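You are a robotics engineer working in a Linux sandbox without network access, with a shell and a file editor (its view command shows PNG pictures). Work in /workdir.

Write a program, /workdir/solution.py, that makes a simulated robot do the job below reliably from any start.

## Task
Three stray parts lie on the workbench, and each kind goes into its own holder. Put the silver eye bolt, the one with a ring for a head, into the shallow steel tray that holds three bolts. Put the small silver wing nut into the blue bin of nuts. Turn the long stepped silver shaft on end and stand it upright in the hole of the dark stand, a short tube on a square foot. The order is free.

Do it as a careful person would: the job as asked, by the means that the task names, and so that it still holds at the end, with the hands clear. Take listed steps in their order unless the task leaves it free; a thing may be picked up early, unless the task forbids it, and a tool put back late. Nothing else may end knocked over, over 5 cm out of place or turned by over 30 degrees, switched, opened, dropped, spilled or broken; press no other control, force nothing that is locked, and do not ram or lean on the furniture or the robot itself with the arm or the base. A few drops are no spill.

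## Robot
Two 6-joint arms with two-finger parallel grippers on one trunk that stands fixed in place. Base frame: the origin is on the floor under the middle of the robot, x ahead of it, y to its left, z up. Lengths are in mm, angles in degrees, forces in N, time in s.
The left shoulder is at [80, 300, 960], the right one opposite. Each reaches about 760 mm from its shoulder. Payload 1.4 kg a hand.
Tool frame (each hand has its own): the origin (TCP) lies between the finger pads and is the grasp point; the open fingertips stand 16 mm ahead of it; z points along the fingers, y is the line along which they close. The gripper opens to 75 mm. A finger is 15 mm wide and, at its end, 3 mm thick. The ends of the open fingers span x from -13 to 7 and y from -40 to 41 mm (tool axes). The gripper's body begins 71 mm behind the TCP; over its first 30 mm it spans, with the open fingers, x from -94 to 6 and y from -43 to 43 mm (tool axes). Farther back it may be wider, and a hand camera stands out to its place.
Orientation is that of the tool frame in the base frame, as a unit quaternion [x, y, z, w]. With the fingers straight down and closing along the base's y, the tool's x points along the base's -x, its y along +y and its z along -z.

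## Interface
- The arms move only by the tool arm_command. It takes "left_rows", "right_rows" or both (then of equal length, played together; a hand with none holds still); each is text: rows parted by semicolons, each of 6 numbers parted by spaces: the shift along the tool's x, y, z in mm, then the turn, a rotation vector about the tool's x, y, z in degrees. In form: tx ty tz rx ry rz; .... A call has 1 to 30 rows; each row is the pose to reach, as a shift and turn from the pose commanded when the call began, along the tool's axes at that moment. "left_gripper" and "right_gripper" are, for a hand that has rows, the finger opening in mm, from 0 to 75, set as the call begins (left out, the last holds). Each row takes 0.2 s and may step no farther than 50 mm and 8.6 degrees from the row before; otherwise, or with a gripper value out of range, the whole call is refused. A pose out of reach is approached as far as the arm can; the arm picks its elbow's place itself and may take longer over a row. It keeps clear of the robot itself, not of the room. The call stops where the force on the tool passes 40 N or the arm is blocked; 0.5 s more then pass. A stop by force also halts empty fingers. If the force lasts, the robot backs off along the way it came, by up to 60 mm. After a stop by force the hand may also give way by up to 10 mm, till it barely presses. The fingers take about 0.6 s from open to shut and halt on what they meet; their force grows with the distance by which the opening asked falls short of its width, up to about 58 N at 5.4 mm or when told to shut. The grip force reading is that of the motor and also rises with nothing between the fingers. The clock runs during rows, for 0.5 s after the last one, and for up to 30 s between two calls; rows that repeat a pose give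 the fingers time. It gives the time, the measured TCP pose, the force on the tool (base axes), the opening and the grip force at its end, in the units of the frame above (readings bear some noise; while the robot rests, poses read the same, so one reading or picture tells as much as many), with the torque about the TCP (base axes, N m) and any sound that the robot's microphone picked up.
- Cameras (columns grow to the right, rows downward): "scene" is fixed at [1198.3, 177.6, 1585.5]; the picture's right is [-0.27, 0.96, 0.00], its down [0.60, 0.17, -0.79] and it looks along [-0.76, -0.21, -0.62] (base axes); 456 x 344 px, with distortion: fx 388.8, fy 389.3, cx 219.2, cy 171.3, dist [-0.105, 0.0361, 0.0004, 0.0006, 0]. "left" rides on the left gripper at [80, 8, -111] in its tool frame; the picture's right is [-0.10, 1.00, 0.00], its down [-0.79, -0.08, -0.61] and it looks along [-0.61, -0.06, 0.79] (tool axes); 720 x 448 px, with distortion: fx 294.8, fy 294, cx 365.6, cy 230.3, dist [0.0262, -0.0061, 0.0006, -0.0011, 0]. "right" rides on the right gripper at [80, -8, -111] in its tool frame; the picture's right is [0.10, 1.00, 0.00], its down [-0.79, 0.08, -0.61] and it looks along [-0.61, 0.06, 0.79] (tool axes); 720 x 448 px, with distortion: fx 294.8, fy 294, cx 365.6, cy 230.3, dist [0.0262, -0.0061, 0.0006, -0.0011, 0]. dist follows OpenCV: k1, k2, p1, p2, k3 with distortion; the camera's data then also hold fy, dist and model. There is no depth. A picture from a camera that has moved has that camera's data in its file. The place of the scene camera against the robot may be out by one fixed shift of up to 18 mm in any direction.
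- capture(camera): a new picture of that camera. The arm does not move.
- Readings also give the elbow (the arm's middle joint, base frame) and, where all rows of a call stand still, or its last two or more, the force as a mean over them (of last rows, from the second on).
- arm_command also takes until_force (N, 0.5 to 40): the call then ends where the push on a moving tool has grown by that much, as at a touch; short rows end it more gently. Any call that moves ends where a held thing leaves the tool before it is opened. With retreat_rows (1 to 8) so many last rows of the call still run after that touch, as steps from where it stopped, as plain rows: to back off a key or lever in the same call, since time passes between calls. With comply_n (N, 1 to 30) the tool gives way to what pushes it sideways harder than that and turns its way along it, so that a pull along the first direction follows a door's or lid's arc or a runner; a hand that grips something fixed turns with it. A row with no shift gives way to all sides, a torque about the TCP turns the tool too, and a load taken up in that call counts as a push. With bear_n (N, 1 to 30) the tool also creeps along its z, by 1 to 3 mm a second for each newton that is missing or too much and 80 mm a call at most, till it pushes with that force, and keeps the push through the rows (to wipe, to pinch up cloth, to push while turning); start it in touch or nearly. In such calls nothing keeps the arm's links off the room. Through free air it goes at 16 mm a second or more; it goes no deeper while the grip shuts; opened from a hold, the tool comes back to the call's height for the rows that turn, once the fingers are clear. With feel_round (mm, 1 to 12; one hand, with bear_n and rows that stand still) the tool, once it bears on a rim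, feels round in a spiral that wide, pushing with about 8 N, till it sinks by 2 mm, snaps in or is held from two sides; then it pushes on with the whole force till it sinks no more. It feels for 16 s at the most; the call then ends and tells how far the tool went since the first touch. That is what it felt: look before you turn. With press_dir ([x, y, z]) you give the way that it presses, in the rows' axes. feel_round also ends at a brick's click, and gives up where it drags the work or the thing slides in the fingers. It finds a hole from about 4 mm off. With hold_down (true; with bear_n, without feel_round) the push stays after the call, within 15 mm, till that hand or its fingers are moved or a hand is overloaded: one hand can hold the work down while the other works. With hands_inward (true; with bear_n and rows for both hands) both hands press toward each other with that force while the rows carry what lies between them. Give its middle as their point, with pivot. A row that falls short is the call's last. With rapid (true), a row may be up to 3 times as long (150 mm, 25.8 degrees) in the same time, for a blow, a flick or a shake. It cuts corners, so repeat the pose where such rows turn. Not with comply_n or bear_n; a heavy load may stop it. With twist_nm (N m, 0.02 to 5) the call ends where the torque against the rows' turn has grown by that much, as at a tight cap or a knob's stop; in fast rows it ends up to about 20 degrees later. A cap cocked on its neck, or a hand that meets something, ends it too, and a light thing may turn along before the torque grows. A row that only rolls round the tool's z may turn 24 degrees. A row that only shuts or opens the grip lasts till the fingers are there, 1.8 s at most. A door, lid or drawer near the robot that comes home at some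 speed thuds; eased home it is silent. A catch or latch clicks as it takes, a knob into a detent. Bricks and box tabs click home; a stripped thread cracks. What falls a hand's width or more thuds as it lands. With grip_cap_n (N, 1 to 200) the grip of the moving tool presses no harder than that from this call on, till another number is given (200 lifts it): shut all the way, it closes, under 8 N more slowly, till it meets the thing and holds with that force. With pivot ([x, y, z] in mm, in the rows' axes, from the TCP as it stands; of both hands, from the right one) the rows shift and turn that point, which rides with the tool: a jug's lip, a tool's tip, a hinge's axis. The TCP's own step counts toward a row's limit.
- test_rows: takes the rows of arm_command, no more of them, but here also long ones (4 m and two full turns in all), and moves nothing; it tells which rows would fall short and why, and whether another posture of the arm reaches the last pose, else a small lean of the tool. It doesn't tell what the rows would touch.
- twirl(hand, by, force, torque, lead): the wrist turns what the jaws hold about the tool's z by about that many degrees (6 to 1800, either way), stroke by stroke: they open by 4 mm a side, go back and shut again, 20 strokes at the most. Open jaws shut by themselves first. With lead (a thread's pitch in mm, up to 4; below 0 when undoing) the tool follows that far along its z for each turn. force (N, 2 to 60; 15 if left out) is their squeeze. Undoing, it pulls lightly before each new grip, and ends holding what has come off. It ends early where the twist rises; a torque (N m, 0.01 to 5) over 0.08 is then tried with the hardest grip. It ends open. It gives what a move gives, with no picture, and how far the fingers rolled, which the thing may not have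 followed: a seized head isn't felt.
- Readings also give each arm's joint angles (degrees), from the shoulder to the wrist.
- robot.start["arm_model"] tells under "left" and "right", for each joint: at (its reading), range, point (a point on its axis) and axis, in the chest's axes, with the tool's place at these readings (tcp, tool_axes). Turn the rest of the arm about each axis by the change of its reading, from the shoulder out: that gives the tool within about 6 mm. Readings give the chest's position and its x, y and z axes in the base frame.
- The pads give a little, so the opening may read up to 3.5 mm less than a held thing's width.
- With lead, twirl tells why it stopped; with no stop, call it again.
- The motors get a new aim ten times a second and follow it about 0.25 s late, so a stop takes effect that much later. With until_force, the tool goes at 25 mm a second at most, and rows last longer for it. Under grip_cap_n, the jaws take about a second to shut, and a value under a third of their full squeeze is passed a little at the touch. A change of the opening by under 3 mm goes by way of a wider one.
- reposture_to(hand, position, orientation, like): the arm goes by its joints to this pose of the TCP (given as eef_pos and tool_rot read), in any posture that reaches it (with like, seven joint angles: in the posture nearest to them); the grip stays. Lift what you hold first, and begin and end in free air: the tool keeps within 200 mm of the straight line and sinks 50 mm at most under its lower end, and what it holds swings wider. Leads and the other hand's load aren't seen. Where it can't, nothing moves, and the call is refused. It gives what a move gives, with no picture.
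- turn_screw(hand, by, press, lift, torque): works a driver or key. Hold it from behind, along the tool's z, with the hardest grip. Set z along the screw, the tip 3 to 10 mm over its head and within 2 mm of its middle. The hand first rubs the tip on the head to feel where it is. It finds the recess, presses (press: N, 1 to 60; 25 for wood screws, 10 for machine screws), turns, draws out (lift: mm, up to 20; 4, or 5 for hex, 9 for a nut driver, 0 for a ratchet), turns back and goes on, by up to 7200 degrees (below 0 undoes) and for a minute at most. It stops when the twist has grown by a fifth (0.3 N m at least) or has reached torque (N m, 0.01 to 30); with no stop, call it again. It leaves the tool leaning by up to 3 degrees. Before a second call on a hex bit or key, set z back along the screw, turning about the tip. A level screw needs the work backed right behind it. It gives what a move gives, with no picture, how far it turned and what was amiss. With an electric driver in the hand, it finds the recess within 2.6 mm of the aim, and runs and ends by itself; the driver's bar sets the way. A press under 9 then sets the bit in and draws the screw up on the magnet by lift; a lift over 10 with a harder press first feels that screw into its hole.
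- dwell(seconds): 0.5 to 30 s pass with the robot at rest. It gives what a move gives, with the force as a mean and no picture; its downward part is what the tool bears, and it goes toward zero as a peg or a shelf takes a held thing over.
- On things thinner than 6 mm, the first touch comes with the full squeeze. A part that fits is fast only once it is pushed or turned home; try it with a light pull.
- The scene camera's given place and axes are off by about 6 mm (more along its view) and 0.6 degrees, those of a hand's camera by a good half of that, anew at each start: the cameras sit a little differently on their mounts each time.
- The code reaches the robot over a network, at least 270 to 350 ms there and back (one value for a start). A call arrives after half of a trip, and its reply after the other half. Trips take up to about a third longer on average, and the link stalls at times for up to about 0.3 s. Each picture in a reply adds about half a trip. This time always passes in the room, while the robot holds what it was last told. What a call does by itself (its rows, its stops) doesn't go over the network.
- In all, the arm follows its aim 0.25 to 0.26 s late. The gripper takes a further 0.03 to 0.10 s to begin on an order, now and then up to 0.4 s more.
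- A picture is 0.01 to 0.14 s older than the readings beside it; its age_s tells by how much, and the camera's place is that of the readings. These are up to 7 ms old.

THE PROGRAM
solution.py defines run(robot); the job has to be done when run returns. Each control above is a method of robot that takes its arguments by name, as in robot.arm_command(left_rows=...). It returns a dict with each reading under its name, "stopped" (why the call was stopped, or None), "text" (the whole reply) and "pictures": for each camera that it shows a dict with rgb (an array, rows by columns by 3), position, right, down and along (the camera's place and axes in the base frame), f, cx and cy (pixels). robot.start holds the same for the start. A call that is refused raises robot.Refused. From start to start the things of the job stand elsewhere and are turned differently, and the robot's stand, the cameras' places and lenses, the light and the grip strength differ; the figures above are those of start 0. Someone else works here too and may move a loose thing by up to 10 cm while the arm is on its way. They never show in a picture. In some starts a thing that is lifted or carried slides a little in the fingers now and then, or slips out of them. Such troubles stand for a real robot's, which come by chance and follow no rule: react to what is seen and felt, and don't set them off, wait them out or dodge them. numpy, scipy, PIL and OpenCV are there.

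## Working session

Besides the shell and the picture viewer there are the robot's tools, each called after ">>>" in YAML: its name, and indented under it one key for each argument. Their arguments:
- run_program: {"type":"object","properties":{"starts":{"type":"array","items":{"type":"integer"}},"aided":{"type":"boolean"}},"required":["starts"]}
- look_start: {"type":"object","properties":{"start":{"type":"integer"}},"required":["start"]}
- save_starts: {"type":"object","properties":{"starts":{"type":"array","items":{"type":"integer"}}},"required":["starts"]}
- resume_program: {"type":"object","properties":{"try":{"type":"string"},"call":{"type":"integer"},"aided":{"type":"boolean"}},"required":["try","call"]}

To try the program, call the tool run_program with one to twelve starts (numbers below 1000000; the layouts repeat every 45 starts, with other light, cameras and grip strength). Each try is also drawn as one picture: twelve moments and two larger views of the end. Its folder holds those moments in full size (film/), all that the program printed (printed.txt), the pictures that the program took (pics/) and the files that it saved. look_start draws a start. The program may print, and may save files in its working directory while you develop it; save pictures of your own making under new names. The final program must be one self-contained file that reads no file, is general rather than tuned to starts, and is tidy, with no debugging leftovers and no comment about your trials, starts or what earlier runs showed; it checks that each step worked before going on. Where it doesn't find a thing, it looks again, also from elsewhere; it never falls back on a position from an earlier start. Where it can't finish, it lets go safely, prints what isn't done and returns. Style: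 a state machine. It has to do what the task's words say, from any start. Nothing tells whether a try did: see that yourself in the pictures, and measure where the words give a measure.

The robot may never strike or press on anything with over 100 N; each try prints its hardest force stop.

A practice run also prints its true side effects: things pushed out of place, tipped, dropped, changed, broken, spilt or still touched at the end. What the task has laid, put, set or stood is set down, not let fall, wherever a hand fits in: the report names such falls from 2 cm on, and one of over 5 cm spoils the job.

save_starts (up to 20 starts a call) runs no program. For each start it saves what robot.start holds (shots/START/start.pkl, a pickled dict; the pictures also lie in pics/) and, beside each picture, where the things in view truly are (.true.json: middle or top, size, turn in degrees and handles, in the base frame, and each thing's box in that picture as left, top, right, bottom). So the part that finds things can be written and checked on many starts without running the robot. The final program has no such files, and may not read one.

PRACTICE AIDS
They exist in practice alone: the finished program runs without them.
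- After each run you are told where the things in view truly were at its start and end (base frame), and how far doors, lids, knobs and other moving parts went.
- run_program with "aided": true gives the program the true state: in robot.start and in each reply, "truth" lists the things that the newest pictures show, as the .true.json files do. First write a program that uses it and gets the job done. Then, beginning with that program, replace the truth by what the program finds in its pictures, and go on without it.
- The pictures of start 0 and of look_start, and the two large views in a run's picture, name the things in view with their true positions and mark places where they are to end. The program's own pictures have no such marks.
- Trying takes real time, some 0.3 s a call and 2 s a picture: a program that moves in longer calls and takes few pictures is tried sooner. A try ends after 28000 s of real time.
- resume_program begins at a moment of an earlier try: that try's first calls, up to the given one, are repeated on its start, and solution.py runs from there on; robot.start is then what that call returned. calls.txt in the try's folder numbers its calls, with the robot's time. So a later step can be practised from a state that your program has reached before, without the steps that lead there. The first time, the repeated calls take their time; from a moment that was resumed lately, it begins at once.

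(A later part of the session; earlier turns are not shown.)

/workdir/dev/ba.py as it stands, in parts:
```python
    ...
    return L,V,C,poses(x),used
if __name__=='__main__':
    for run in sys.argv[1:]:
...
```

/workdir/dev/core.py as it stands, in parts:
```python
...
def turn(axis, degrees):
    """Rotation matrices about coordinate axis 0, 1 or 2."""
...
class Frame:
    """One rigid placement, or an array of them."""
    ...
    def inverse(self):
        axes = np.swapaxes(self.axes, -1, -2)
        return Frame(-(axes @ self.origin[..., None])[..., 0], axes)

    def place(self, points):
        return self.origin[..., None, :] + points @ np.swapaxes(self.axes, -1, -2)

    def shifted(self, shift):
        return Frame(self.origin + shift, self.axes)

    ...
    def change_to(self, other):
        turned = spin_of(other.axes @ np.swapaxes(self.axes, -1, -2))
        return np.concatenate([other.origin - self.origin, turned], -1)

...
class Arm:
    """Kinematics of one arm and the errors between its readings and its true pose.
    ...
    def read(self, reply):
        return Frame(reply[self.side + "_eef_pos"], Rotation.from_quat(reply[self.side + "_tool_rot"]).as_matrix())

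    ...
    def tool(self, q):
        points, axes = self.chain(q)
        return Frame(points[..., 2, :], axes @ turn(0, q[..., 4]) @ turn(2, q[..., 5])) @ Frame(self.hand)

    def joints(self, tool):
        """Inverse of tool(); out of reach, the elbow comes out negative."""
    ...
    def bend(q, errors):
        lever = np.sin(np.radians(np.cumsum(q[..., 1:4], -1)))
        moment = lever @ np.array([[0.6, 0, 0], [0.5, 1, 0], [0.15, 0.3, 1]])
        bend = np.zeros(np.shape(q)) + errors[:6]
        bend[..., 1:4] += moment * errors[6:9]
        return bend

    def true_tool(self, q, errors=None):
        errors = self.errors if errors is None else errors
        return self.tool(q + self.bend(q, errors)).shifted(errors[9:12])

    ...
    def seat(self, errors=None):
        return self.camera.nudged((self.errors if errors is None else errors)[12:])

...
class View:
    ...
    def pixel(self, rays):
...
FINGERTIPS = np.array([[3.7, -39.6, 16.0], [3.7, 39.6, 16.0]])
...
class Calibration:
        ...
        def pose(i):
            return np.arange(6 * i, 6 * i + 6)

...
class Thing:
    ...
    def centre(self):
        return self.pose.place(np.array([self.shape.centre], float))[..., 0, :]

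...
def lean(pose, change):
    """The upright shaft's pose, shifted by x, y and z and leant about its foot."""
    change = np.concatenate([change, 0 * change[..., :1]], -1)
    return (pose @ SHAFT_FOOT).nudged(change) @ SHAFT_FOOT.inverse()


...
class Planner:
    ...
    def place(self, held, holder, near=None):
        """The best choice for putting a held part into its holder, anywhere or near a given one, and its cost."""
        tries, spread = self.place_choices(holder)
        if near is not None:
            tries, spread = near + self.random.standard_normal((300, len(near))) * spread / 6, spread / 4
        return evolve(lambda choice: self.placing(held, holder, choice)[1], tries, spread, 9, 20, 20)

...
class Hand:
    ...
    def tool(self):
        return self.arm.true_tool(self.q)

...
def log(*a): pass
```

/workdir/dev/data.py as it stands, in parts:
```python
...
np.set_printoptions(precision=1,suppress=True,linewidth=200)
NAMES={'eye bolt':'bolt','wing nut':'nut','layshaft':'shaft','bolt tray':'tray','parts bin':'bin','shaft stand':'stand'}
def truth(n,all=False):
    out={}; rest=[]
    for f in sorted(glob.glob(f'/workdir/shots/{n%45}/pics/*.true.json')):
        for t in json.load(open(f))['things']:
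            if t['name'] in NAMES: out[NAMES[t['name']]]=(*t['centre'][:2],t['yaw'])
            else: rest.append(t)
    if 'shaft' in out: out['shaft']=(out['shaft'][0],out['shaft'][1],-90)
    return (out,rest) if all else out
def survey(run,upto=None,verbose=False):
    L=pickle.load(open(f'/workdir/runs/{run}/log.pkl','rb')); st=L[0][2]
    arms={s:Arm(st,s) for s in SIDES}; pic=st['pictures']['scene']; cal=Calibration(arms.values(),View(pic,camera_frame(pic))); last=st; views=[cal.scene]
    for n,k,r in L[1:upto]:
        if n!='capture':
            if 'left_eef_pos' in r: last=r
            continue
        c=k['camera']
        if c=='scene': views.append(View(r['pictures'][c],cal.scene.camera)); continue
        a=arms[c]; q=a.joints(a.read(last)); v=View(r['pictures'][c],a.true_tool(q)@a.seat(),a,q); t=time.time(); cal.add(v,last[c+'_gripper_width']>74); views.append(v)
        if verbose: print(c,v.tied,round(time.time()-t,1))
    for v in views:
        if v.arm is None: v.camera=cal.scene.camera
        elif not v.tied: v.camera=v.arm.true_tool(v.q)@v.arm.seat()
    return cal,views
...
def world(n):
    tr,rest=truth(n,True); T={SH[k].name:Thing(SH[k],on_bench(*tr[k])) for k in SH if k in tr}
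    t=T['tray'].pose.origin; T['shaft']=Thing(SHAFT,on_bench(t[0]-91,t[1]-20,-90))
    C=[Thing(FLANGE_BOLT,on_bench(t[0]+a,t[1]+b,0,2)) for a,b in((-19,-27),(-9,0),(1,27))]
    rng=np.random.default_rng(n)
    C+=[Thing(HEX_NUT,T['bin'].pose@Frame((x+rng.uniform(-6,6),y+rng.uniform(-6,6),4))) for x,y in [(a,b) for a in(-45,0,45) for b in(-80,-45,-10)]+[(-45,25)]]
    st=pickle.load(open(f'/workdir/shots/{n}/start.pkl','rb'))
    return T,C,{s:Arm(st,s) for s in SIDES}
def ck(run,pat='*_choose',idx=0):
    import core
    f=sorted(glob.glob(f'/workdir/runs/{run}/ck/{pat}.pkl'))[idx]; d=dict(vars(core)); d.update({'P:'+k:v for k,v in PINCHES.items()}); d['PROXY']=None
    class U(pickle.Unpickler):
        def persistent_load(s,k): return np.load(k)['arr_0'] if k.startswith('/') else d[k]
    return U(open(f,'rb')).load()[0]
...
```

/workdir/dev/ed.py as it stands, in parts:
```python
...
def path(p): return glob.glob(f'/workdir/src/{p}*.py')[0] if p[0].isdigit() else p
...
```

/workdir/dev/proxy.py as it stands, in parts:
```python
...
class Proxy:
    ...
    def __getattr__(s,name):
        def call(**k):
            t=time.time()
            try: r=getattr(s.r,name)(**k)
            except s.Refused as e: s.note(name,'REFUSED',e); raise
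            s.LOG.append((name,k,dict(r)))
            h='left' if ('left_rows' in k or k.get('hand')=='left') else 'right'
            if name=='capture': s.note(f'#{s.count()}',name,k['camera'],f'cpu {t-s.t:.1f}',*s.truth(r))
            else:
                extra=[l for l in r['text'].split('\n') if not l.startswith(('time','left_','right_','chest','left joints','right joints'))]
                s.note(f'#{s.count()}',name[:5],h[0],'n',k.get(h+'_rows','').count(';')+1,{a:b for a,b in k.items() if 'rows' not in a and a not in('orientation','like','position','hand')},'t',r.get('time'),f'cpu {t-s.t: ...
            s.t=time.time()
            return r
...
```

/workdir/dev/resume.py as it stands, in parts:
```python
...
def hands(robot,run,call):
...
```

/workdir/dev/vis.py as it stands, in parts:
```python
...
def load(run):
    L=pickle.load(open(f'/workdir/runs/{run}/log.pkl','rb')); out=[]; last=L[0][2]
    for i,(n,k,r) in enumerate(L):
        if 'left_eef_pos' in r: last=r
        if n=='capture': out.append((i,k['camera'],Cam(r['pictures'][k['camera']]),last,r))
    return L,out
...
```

```bash
cd /workdir && cat > dev/errfit.py <<'E'
from data import *
def gather(run):
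    n=int(run.split('start')[1]); j0=ck(run); j=ck(run,'*',-1); t=truth(n); T=j0.world.things
    # 2D rigid: calibration(j0) -> truth
    ks=[k for k in ('stand','tray','bin') if k in T]; a=np.array([T[k].pose.origin[:2] for k in ks]+[T['wing nut'].centre[:2]]); b=np.array([t[k][:2] for k in ks]+[t['nut'][:2]])
    f=lambda p:((a-a.mean(0))@turn(2,p[2])[:2,:2].T+a.mean(0)+p[:2]-b).ravel(); s=least_squares(f,np.zeros(3)); p=s.x
    m=np.r_[a.mean(0),0]; X=Frame(m+np.r_[p[:2],0],turn(2,p[2]))@Frame(-m)
    # j -> j0 via common views
    V0=j0.world.calibration.views; V=j.world.calibration.views
    A=np.array([v.camera.origin for v in V[1:len(V0)]]); B=np.array([v.camera.origin for v in V0[1:]])
    g=lambda p:(Frame(np.r_[p[:2],0],turn(2,p[2])).place(A)-B).ravel(); p2=least_squares(g,np.zeros(3)).x
    X=X@Frame(np.r_[p2[:2],0],turn(2,p2[2]))
    cams={h.side:[(v.q,X@v.camera) for v in V[1:] if v.arm is h.arm] for h in j.hands}
    L=pickle.load(open(f'/workdir/runs/{run}/log.pkl','rb')); arm=j.hands[0].arm; segs=[]; cur=[]
    for name,k,r in L[1:]:
        if 'left_eef_pos' not in r or name=='capture': continue
        tt=r.get('truth') or []; tt=tt.get('things',[]) if isinstance(tt,dict) else tt
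        s=[x for x in tt if x['name']=='layshaft']
        if 30<r['left_gripper_width']<35 and r['left_grasp_force']>30:
            if s and ('left_rows' in k or k.get('hand')=='left'): cur.append((arm.joints(arm.read(r)),np.array(s[0]['centre']),s[0]['tilt']))
        elif cur: segs.append(cur); cur=[]
    if cur: segs.append(cur)
    return j,cams,segs,abs(f(p)).max(),X@j.world.calibration.scene.camera,L[0][2]
if __name__=='__main__':
  for run in sys.argv[1:]:
    j,cams,segs,res,scene,st=gather(run); print(run,'align',round(res,1),'scene',j.world.calibration.scene_given.change_to(scene))
    for h in j.hands:
        arm=h.arm; q=np.array([c[0] for c in cams[h.side]]); C=Frame([c[1].origin for c in cams[h.side]],[c[1].axes for c in cams[h.side]])
        q0=arm.joints(arm.read(st))
        for name,sp in (('off',np.r_[[5]*6,.25,.2,.15,[.01]*3,3.5,3.5,3.5,.3,.3,.3]),('off+shift',np.r_[[5]*6,.25,.2,.15,[30]*3,3.5,3.5,3.5,.3,.3,.3])):
            r=lambda e:(arm.true_tool(q,e)@arm.seat(e)).change_to(C)
            v=next(v for v in j.world.calibration.views if v.arm is arm)
            tips=lambda e:(v.pixel(arm.seat(e).inverse().place(FINGERTIPS))-arm.fingertips).ravel()/.6 if arm.fingertips is not None else []
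            e=least_squares(lambda e:np.r_[(r(e)/(.9,.9,.7,.12,.12,.12)).ravel(),(e-Arm.USUAL)/sp,tips(e)],Arm.USUAL).x
            print(' ',h.side[0],len(q),name.ljust(9),e[:12],'rms',np.sqrt((r(e)**2).mean(0)).round(2).tolist(),'home',arm.tool(q0).change_to(arm.true_tool(q0,e)))
E
dev/py dev/errfit.py 015_start3 015_start32 015_start17 015_start26 015_start19 015_start11 014_start0 014_start1
```

```text
015_start3 align 1.3 scene [-6.6 -9.5 -1.7 -0.  -0.1 -0.4]
  l 30 off       [-0.6 -6.2  6.3 -6.1 -0.8  0.6  2.5 -0.3  0.2 -0.   0.  -0. ] rms [4.03, 2.95, 2.45, 0.19, 0.24, 0.13] home [-1.6 -0.7 -2.   0.8 -4.4 -1.2]
  l 30 off+shift [ -0.7  -0.3  -0.5  -4.1  -0.8   0.1   0.6   0.2   0.3 -15.1   6.2   2.5] rms [0.66, 1.09, 0.37, 0.08, 0.08, 0.13] home [ 3.4  4.2  0.1  0.7 -4.3 -0.8]
  r 20 off       [ 0.2 -2.8  4.2 -6.1  0.2  5.5  0.1  0.2  0.3 -0.   0.  -0. ] rms [5.16, 3.51, 2.29, 0.33, 0.21, 0.12] home [ 5.3  5.  -4.8  0.  -4.4 -5.3]
  r 20 off+shift [ -1.   -0.6  -0.5  -4.8  -1.    4.1   0.9   0.5   0.5 -21.    3.2   1.7] rms [0.61, 0.65, 0.79, 0.1, 0.1, 0.1] home [-0.1  2.9 -1.   1.1 -4.8 -5. ]
015_start32 align 0.5 scene [  3.6 -10.2 -11.6   0.4  -0.1  -0.1]
  l 13 off       [ -1.1 -10.7  12.1 -10.   -1.9  -0.6   3.9  -1.1  -0.1  -0.    0.   -0. ] rms [10.36, 4.76, 6.09, 0.16, 0.41, 0.14] home [-8.5 -1.2 -3.1  1.8 -6.8 -0.4]
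  l 13 off+shift [ -1.    1.2  -4.5  -3.3  -2.    0.    0.4  -0.1  -0.3 -31.5   5.1  -6.9] rms [2.13, 2.23, 1.0, 0.15, 0.12, 0.16] home [ 4.8  4.5  0.1  1.9 -6.4 -0.9]
  r 7 off       [-0.3  2.9 -4.   4.2  0.2 -3.  -0.1  0.3  0.2  0.   0.   0. ] rms [2.4, 2.43, 1.89, 0.13, 0.1, 0.17] home [ 0.5 -4.1  4.5 -0.1  3.3  2.7]
  r 7 off+shift [ 0.  -0.1 -1.4  4.1  0.4 -2.7  0.6  0.3  0.2 13.2  2.2 -5.1] rms [0.35, 1.03, 0.29, 0.09, 0.07, 0.18] home [ 2.7 -0.9  1.3 -0.3  3.2  2.7]
015_start17 align 1.6 scene [ 1.2 10.   3.1 -0.4 -0.3  0.5]
  l 47 off       [-1.  -7.9 10.1 -9.7 -0.5  1.4  3.  -1.2 -0.1 -0.   0.   0. ] rms [6.85, 3.37, 3.79, 0.24, 0.35, 0.22] home [-0.7 -3.4 -7.1  0.5 -6.4 -2.3]
  l 47 off+shift [ -0.3   0.2  -0.7  -6.8  -0.1   1.3   0.7   0.4   0.4 -27.3   2.6   7.7] rms [2.04, 1.22, 0.95, 0.11, 0.07, 0.13] home [ 2.3  2.1  1.6  0.2 -6.4 -1.5]
  r 16 off       [-1.1  0.3 -1.4  1.1 -1.9  2.7  0.6  0.1  0.3  0.  -0.   0. ] rms [1.6, 1.58, 0.77, 0.17, 0.15, 0.15] home [ 1.5  0.8  1.2  1.9  0.6 -3.8]
  r 16 off+shift [-0.8 -0.6 -0.1  0.7 -1.7  2.9  0.9 -0.1  0.2  3.6 -2.9  0.2] rms [1.01, 1.14, 0.81, 0.15, 0.09, 0.15] home [ 1.5 -0.2  1.   1.7  0.7 -3.7]
015_start26 align 1.0 scene [  0.6   6.3 -11.7   0.7   0.2   0.9]
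  l 21 off       [ 1.3  3.3 -5.2  4.8  1.9  1.  -0.4  0.6  0.6  0.  -0.   0. ] rms [2.89, 2.23, 1.99, 0.22, 0.17, 0.25] home [ 0.5  2.9  2.6 -1.9  3.2  0.3]
  l 21 off+shift [ 1.1 -0.4  0.2  2.8  1.8  0.8  0.6  0.3  0.3 10.6 -2.4 -0.9] rms [1.35, 1.24, 0.76, 0.17, 0.1, 0.2] home [-3.7 -0.7 -0.3 -1.8  3.3  0.3]
  r 18 off       [ 0.4  0.2 -0.8  0.7  1.2 -0.2  0.4  0.2  0.2  0.   0.   0. ] rms [0.72, 1.39, 0.63, 0.16, 0.08, 0.15] home [ 0.2 -1.4  0.4 -1.2  0.5  0.6]
  r 18 off+shift [ 0.4 -0.6 -0.2  0.6  1.2 -0.2  0.6  0.1  0.1  2.6  0.7 -1.6] rms [0.53, 1.32, 0.56, 0.16, 0.08, 0.15] home [ 0.3 -0.8 -0.1 -1.2  0.4  0.6]
015_start19 align 1.0 scene [ -9.2  -3.7 -10.    0.1   0.5  -0.3]
  l 27 off       [-0.5 -1.2  0.8 -1.3 -0.7  2.7  0.8  0.2  0.3 -0.  -0.  -0. ] rms [0.78, 1.11, 0.78, 0.13, 0.09, 0.15] home [ 1.3  1.2 -0.9  0.7 -1.  -3.2]
  l 27 off+shift [-0.4 -0.6 -0.4 -0.7 -0.7  2.9  0.6  0.3  0.3 -2.2 -0.5 -1.6] rms [0.42, 1.02, 0.66, 0.14, 0.07, 0.15] home [ 1.9  1.4 -1.   0.7 -1.  -3.3]
  r 9 off       [ 0.6 -2.2  2.1 -2.5  1.8  3.4  0.8  0.2  0.1 -0.   0.  -0. ] rms [1.16, 1.37, 0.84, 0.18, 0.11, 0.13] home [ 0.1  1.2 -1.3 -1.7 -1.8 -2.8]
  r 9 off+shift [ 0.  -1.   0.1 -1.6  1.3  2.8  0.7  0.3  0.3 -6.3  3.9 -1.2] rms [0.35, 0.82, 0.31, 0.13, 0.08, 0.11] home [-0.5  2.3 -0.8 -1.3 -1.8 -2.8]
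015_start11 align 1.4 scene [  2.7  -6.4 -11.5   0.7  -0.1  -0.3]
  l 12 off       [ 0.2 -1.4  1.2 -1.4  0.5 -2.2  0.8  0.2  0.3 -0.   0.  -0. ] rms [0.72, 1.28, 0.64, 0.2, 0.12, 0.18] home [-0.4 -2.1 -1.2 -0.5 -0.9  2.4]
  l 12 off+shift [-0.2 -0.7  0.6 -1.2  0.3 -2.5  0.5  0.1  0.2 -0.8  4.2 -0.1] rms [0.37, 1.0, 0.56, 0.15, 0.06, 0.16] home [ 1.1 -0.1 -1.7 -0.3 -0.9  2.3]
  r 6 off       [ 0.2  2.2 -2.7  3.   1.2 -1.3 -0.2  0.1  0.3  0.   0.  -0. ] rms [2.78, 2.99, 1.42, 0.19, 0.07, 0.16] home [-0.4 -3.3  2.4 -1.1  2.6  1.5]
  r 6 off+shift [-0.4 -1.1  1.4  1.5  0.8 -2.1  0.7  0.3  0.3  9.9  9.   0.8] rms [0.37, 0.89, 0.16, 0.11, 0.06, 0.11] home [-4.9  3.6 -0.4 -0.7  2.4  1.7]
014_start0 align 0.7 scene [-12.2   0.1 -14.7  -0.6   0.4  -0. ]
  l 7 off       [-0.3 -3.8  3.8 -4.   0.3  0.3  1.4  0.1  0.3 -0.   0.  -0. ] rms [2.16, 1.83, 2.0, 0.11, 0.17, 0.16] home [-1.  -2.5 -1.7 -0.3 -2.8 -0.7]
  l 7 off+shift [ -0.3  -0.6   0.2  -3.2   0.2   0.4   0.5   0.3   0.3 -10.    2.1   0.4] rms [0.45, 1.13, 0.37, 0.13, 0.05, 0.16] home [ 0.9 -0.4 -2.7 -0.3 -2.8 -0.7]
  r 12 off       [ 0.1  2.1 -2.5  2.6  0.9 -0.8  0.1  0.1  0.2  0.   0.  -0. ] rms [1.23, 1.96, 1.01, 0.11, 0.07, 0.13] home [-0.2 -2.6 -1.3 -0.9  2.3  0.9]
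  r 12 off+shift [-0.2 -0.7  0.1  1.9  0.6 -1.1  0.8  0.3  0.3  8.   6.1 -2.4] rms [0.41, 0.81, 0.59, 0.08, 0.03, 0.11] home [-1.8  2.6 -1.2 -0.6  2.1  0.9]
014_start1 align 0.6 scene [21.3  6.5  0.   0.3 -0.2  0.3]
  l 7 off       [-1.1  1.  -1.6  1.1 -2.4  2.6  0.2  0.4  0.3  0.  -0.   0. ] rms [1.68, 1.65, 1.15, 0.23, 0.08, 0.18] home [ 0.7  2.4 -1.2  2.4  1.1 -3.7]
  l 7 off+shift [-0.3 -0.9 -0.4  1.6 -2.1  3.2  0.7  0.3  0.2  5.6 -7.6 -4.4] rms [0.36, 1.02, 0.32, 0.13, 0.04, 0.17] home [-0.  -0.7 -0.4  2.1  1.2 -3.5]
  r 9 off       [ 0.  -1.9  1.3 -2.  -0.4 -1.2  1.   0.4  0.4 -0.   0.   0. ] rms [0.61, 1.01, 0.6, 0.11, 0.04, 0.1] home [ 0.4  0.3 -1.8  0.4 -1.7  1.2]
  r 9 off+shift [-0.2 -1.5  1.6 -2.6 -0.5 -1.5  0.9  0.4  0.4 -2.6  1.7  3.8] rms [0.34, 0.71, 0.59, 0.09, 0.07, 0.11] home [-1.9  1.2 -0.6  0.5 -1.6  1.3]
```

```bash
cd /workdir && cat > dev/errfit2.py <<'E'
from errfit import *
def model(arm,q,e,frames):
    qq=q+arm.bend(q,e); T=arm.tool(qq); lean=np.cumsum(qq[...,1:4],-1); az=turn(2,qq[...,0])
    F={'base':np.eye(3),'az':az,'upper':az@turn(1,lean[...,0]),'fore':az@turn(1,lean[...,1]),'pitch':az@turn(1,lean[...,2]),'tool':T.axes}
    for i,f in enumerate(frames): T=T.shifted(F[f]@e[18+3*i:21+3*i])
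    return T
import pickle
D={}
for run in sys.argv[1:]:
    f=f'/tmp/ef_{run}.pkl'
    if not os.path.exists(f):
        j,cams,segs,res,scene,st=gather(run); out=[]
        for h in j.hands:
            v=next(v for v in j.world.calibration.views if v.arm is h.arm); v=copy.copy(v); v.rgb=v.wood=v.depth=v.seen=None
            out.append((h.arm,cams[h.side],segs if h.side=='left' else [],v,h.arm.joints(h.arm.read(st))))
        pickle.dump(out,open(f,'wb'))
    D[run]=pickle.load(open(f,'rb'))
if __name__=='__main__':
 for run in D:
  for arm,cams,segs,v,q0 in D[run]:
    if len(cams)<12: continue
    q=np.array([c[0] for c in cams]); C=Frame([c[1].origin for c in cams],[c[1].axes for c in cams]); print(run,arm.side,len(q),[len(s) for s in segs])
    for frames in (('base',),('az',),('upper',),('fore',),('az','fore'),('base','az','upper','fore','pitch')):
        sp=np.r_[[5]*6,.25,.2,.15,[3]*3,3.5,3.5,3.5,.3,.3,.3,[30]*(3*len(frames))]; e0=np.r_[Arm.USUAL,np.zeros(3*len(frames))]
        r=lambda e:(model(arm,q,e,frames).shifted(e[9:12])@arm.seat(e[:18])).change_to(C)
        tips=lambda e:(v.pixel(arm.seat(e[:18]).inverse().place(FINGERTIPS))-arm.fingertips).ravel()/.6 if arm.fingertips is not None else []
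        s=least_squares(lambda e:np.r_[(r(e)/(.9,.9,.7,.12,.12,.12)).ravel(),(e-e0)/sp,tips(e)],e0); e=s.x
        out=[]
        for seg in segs[:2]:
            if len(seg)<20: continue
            T=model(arm,np.array([a[0] for a in seg]),e,frames).shifted(e[9:12]); loc=np.array([T[i].inverse().place(a[1][None])[0] for i,a in enumerate(seg)]); out+=[loc[1:4].mean(0),np.median(loc[-12:],0)]
        print('  ','+'.join(frames)[:9].ljust(9),'chi',int(2*s.cost),e[:6],e[9:12],e[18:24],'rms',np.sqrt((r(e)**2).mean(0)).round(1)[:3],*out)
E
dev/py dev/errfit2.py 015_start3 015_start32 015_start17 015_start26
```

```text
015_start3 left 30 [68, 68, 74, 69, 68, 69, 69]
   base      chi 148 [-0.7 -0.3 -0.5 -4.1 -0.8  0.1] [-0.1  0.1  0. ] [-14.9   6.2   2.4] rms [0.7 1.1 0.4] [-0.3  4.3  4.9] [-1.   3.9  4.8] [1.1 3.9 3.5] [2.4 5.  3.6]
   az        chi 137 [-0.7  0.  -0.7 -4.2 -0.8  0. ] [-9.2  4.2  0. ] [-7.   0.1  3. ] rms [0.6 0.9 0.4] [-0.7  4.1  4.2] [-1.3  3.5  4.1] [0.7 3.7 2.8] [2.  4.6 2.8]
   upper     chi 167 [-0.7 -0.5 -0.4 -4.2 -0.8  0.1] [-13.4   6.3   3.9] [-0.5 -0.8 -2. ] rms [0.6 1.  0.4] [-0.3  4.2  4.8] [-1.   3.6  4.9] [1.  3.8 3.5] [2.4 4.7 3.6]
   fore      chi 167 [-0.7 -0.4 -1.9 -2.6 -0.8  0.1] [-12.8   5.8   1.8] [ 6.  -0.3 -2. ] rms [0.7 1.  0.5] [-0.5  4.4  4.6] [-1.2  4.   4.7] [0.9 4.  3.3] [2.2 5.  3.4]
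   az+fore   chi 137 [-0.7  0.1 -2.1 -2.8 -0.8  0. ] [-9.2  4.2  0. ] [-7.6  0.   3.   6.   0.   0.5] rms [0.6 0.9 0.4] [-0.7  4.1  4.2] [-1.3  3.5  4.1] [0.7 3.7 2.9] [2.  4.6 2.8]
   base+az+u chi 121 [-0.7 -1.  -1.5 -2.5 -0.8  0.1] [-0.1  0.   0. ] [-10.4   4.5   2.   -6.1   0.    2. ] rms [0.5 0.9 0.4] [-0.5  4.   4.3] [-1.1  3.4  4.2] [0.9 3.6 2.9] [2.2 4.6 2.9]
015_start3 right 20 []
   base      chi 99 [-1.  -0.6 -0.5 -4.8 -1.   4.1] [-0.2  0.   0. ] [-20.8   3.2   1.7] rms [0.6 0.6 0.8]
   az        chi 122 [-1.1 -0.1 -1.3 -4.6 -1.1  4.1] [-16.7   1.4   0. ] [-5.   4.1  1.6] rms [0.5 0.5 0.8]
   upper     chi 124 [-1.1 -0.9 -0.8 -4.6 -1.1  4.1] [-17.6   0.9   3.4] [-0.6  4.5 -3.6] rms [0.4 0.4 0.8]
   fore      chi 133 [-1.1 -0.8 -2.2 -3.  -1.1  4.1] [-18.6   1.   -0.3] [ 6.7  3.9 -1.2] rms [0.7 0.4 0.8]
   az+fore   chi 122 [-1.1 -0.1 -2.6 -3.3 -1.1  4.1] [-16.6   1.4   0. ] [-4.8  2.1  1.5  5.7  2.1 -0.3] rms [0.5 0.5 0.7]
   base+az+u chi 83 [-1.1 -1.3 -1.9 -2.9 -1.1  4. ] [-0.2  0.   0. ] [-18.5   1.3   2.4  -0.9   1.    2.4] rms [0.4 0.4 0.8]
015_start32 left 13 []
   base      chi 274 [-1.   1.2 -4.5 -3.3 -2.   0. ] [-0.3  0.1 -0.1] [-31.2   5.1  -6.9] rms [2.1 2.2 1. ]
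   az        chi 265 [-1.   2.1 -4.5 -4.2 -2.   0.1] [-19.6   2.4  -0. ] [-15.   -0.1  -2.4] rms [1.8 1.7 1.1]
   upper     chi 312 [-1.  -1.2 -2.3 -3.7 -2.   0.1] [-27.    3.3  -0.5] [ 8.3  0.8 -7.8] rms [1.9 1.6 1.4]
   fore      chi 305 [-1.   1.6 -4.1 -4.  -2.   0. ] [-24.1   3.5  -2.3] [-0.3 -0.  -9. ] rms [1.9 1.6 1.3]
   az+fore   chi 262 [-1.   2.1 -4.3 -4.3 -2.   0.1] [-19.6   2.4  -0. ] [-12.7  -0.1  -1.8  -0.3  -0.1  -2.4] rms [1.8 1.7 1.1]
   base+az+u chi 164 [-1.  -1.5 -2.6 -3.  -2.   0. ] [-0.2  0.   0. ] [-23.6   0.3   1.5  -6.2   0.7   1.5] rms [1.6 1.3 0.8]
015_start17 left 47 [10, 10, 10, 10, 10, 11]
   base      chi 566 [-0.3  0.2 -0.7 -6.8 -0.1  1.3] [-0.3  0.   0.1] [-27.    2.6   7.6] rms [2.  1.2 1. ]
   az        chi 564 [-0.4  0.9 -1.5 -6.4 -0.1  1.1] [-24.6  -0.6   0.1] [-5.   2.9  7. ] rms [1.7 1.2 1. ]
   upper     chi 536 [-0.3 -0.9 -1.6 -5.1 -0.1  1.1] [-25.9  -1.4   4.7] [ 5.6  3.9 -5.3] rms [1.6 1.2 1. ]
   fore      chi 538 [-0.4  1.1 -3.8 -4.5 -0.1  1.1] [-24.4  -0.9   5.6] [ 5.8  3.2 -6. ] rms [1.6 1.2 1. ]
   az+fore   chi 534 [-0.4  1.  -3.7 -4.5 -0.1  1.1] [-24.6  -1.2   0.1] [ 0.2  1.7  6.6  6.8  1.7 -6.1] rms [1.6 1.2 1. ]
   base+az+u chi 426 [-0.3 -1.3 -2.5 -3.6 -0.1  1.1] [-0.3 -0.   0. ] [-26.3  -3.1   2.4   2.    1.4   2.4] rms [1.4 1.3 1. ]
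015_start17 right 16 []
   base      chi 144 [-0.8 -0.6 -0.1  0.7 -1.7  2.9] [ 0. -0.  0.] [ 3.6 -2.9  0.2] rms [1.  1.1 0.8]
   az        chi 142 [-0.9 -0.6 -0.2  0.8 -1.8  2.8] [ 4. -4. -0.] [ 0.2  2.  -0.3] rms [0.9 1.1 0.8]
   upper     chi 133 [-0.9 -0.5 -0.3  0.8 -1.7  2.9] [ 3.6 -4.7 -2.7] [-0.9  2.4  2.5] rms [0.6 1.3 0.7]
   fore      chi 142 [-0.9 -0.6  0.2  0.4 -1.8  2.8] [ 4.  -4.  -0.3] [-1.7  1.9  0.1] rms [0.9 1.1 0.8]
   az+fore   chi 142 [-0.9 -0.6  0.2  0.4 -1.8  2.8] [ 4. -4. -0.] [ 0.   1.  -0.3 -1.8  1.   0.1] rms [0.9 1.1 0.8]
   base+az+u chi 112 [-0.8 -0.3 -0.1  0.3 -1.7  2.9] [ 0. -0. -0.] [ 4.7 -4.5 -1.6 -5.3  0.6 -1.6] rms [0.6 1.2 0.4]
015_start26 left 21 [58]
   base      chi 238 [ 1.1 -0.4  0.2  2.8  1.8  0.8] [ 0.1 -0.  -0. ] [10.5 -2.4 -0.9] rms [1.4 1.2 0.8] [-2.3  2.1  5.4] [ 3.6 -2.1  3.9]
   az        chi 245 [ 1.  -0.1  0.1  2.6  1.7  0.8] [11.  -4.1  0. ] [-1.7  1.7  0.2] rms [1.2 1.2 0.8] [-2.4  1.8  5.2] [ 3.5 -2.1  3.9]
   upper     chi 227 [ 1.  -0.4 -0.6  3.5  1.7  0.9] [11.4 -5.  -0.6] [ 1.2  2.3 -3.4] rms [1.1 1.2 0.7] [-2.4  0.9  5.2] [ 3.1 -1.2  2.5]
   fore      chi 243 [ 1.  -0.   1.   1.6  1.7  0.8] [11.2 -4.3  0.1] [-5.2  1.8 -2.2] rms [1.2 1.2 0.8] [-2.4  1.7  4.9] [ 4.2 -1.8  3.6]
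   az+fore   chi 243 [ 1.  -0.   1.   1.6  1.7  0.8] [11.2 -4.3  0. ] [-0.1  0.9  0.1 -5.2  0.9 -2.2] rms [1.2 1.2 0.8] [-2.4  1.7  4.9] [ 4.2 -1.9  3.6]
   base+az+u chi 205 [1.  0.2 0.5 1.7 1.7 0.9] [ 0.1 -0.1 -0. ] [12.4 -5.5 -1.6 -3.5  0.6 -1.6] rms [1.  1.2 0.7] [-2.6  0.9  4.6] [ 2.6 -1.   2.1]
015_start26 right 18 []
   base      chi 135 [ 0.4 -0.6 -0.2  0.6  1.2 -0.2] [ 0.  0. -0.] [ 2.5  0.7 -1.5] rms [0.5 1.3 0.6]
   az        chi 134 [ 0.3 -0.6 -0.1  0.5  1.2 -0.2] [ 2.5 -0.3 -0. ] [ 0.2  1.5 -1.3] rms [0.5 1.3 0.6]
   upper     chi 134 [ 0.3 -0.4 -0.3  0.5  1.2 -0.2] [ 2.7 -0.2 -1. ] [-0.9  1.5 -0.1] rms [0.5 1.3 0.6]
   fore      chi 133 [ 0.3 -0.5  0.1  0.2  1.2 -0.2] [ 3.1 -0.1 -0.9] [-1.3  1.5 -0.8] rms [0.5 1.3 0.5]
   az+fore   chi 131 [ 0.3 -0.6  0.1  0.2  1.2 -0.3] [ 2.5 -0.2 -0. ] [ 1.6  0.8 -1.1 -1.3  0.8 -1.5] rms [0.5 1.3 0.5]
   base+az+u chi 125 [ 0.3 -0.4 -0.2  0.2  1.2 -0.2] [ 0. -0. -0.] [ 3.  -0.1 -1.4 -2.8  0.4 -1.4] rms [0.4 1.4 0.4]
```

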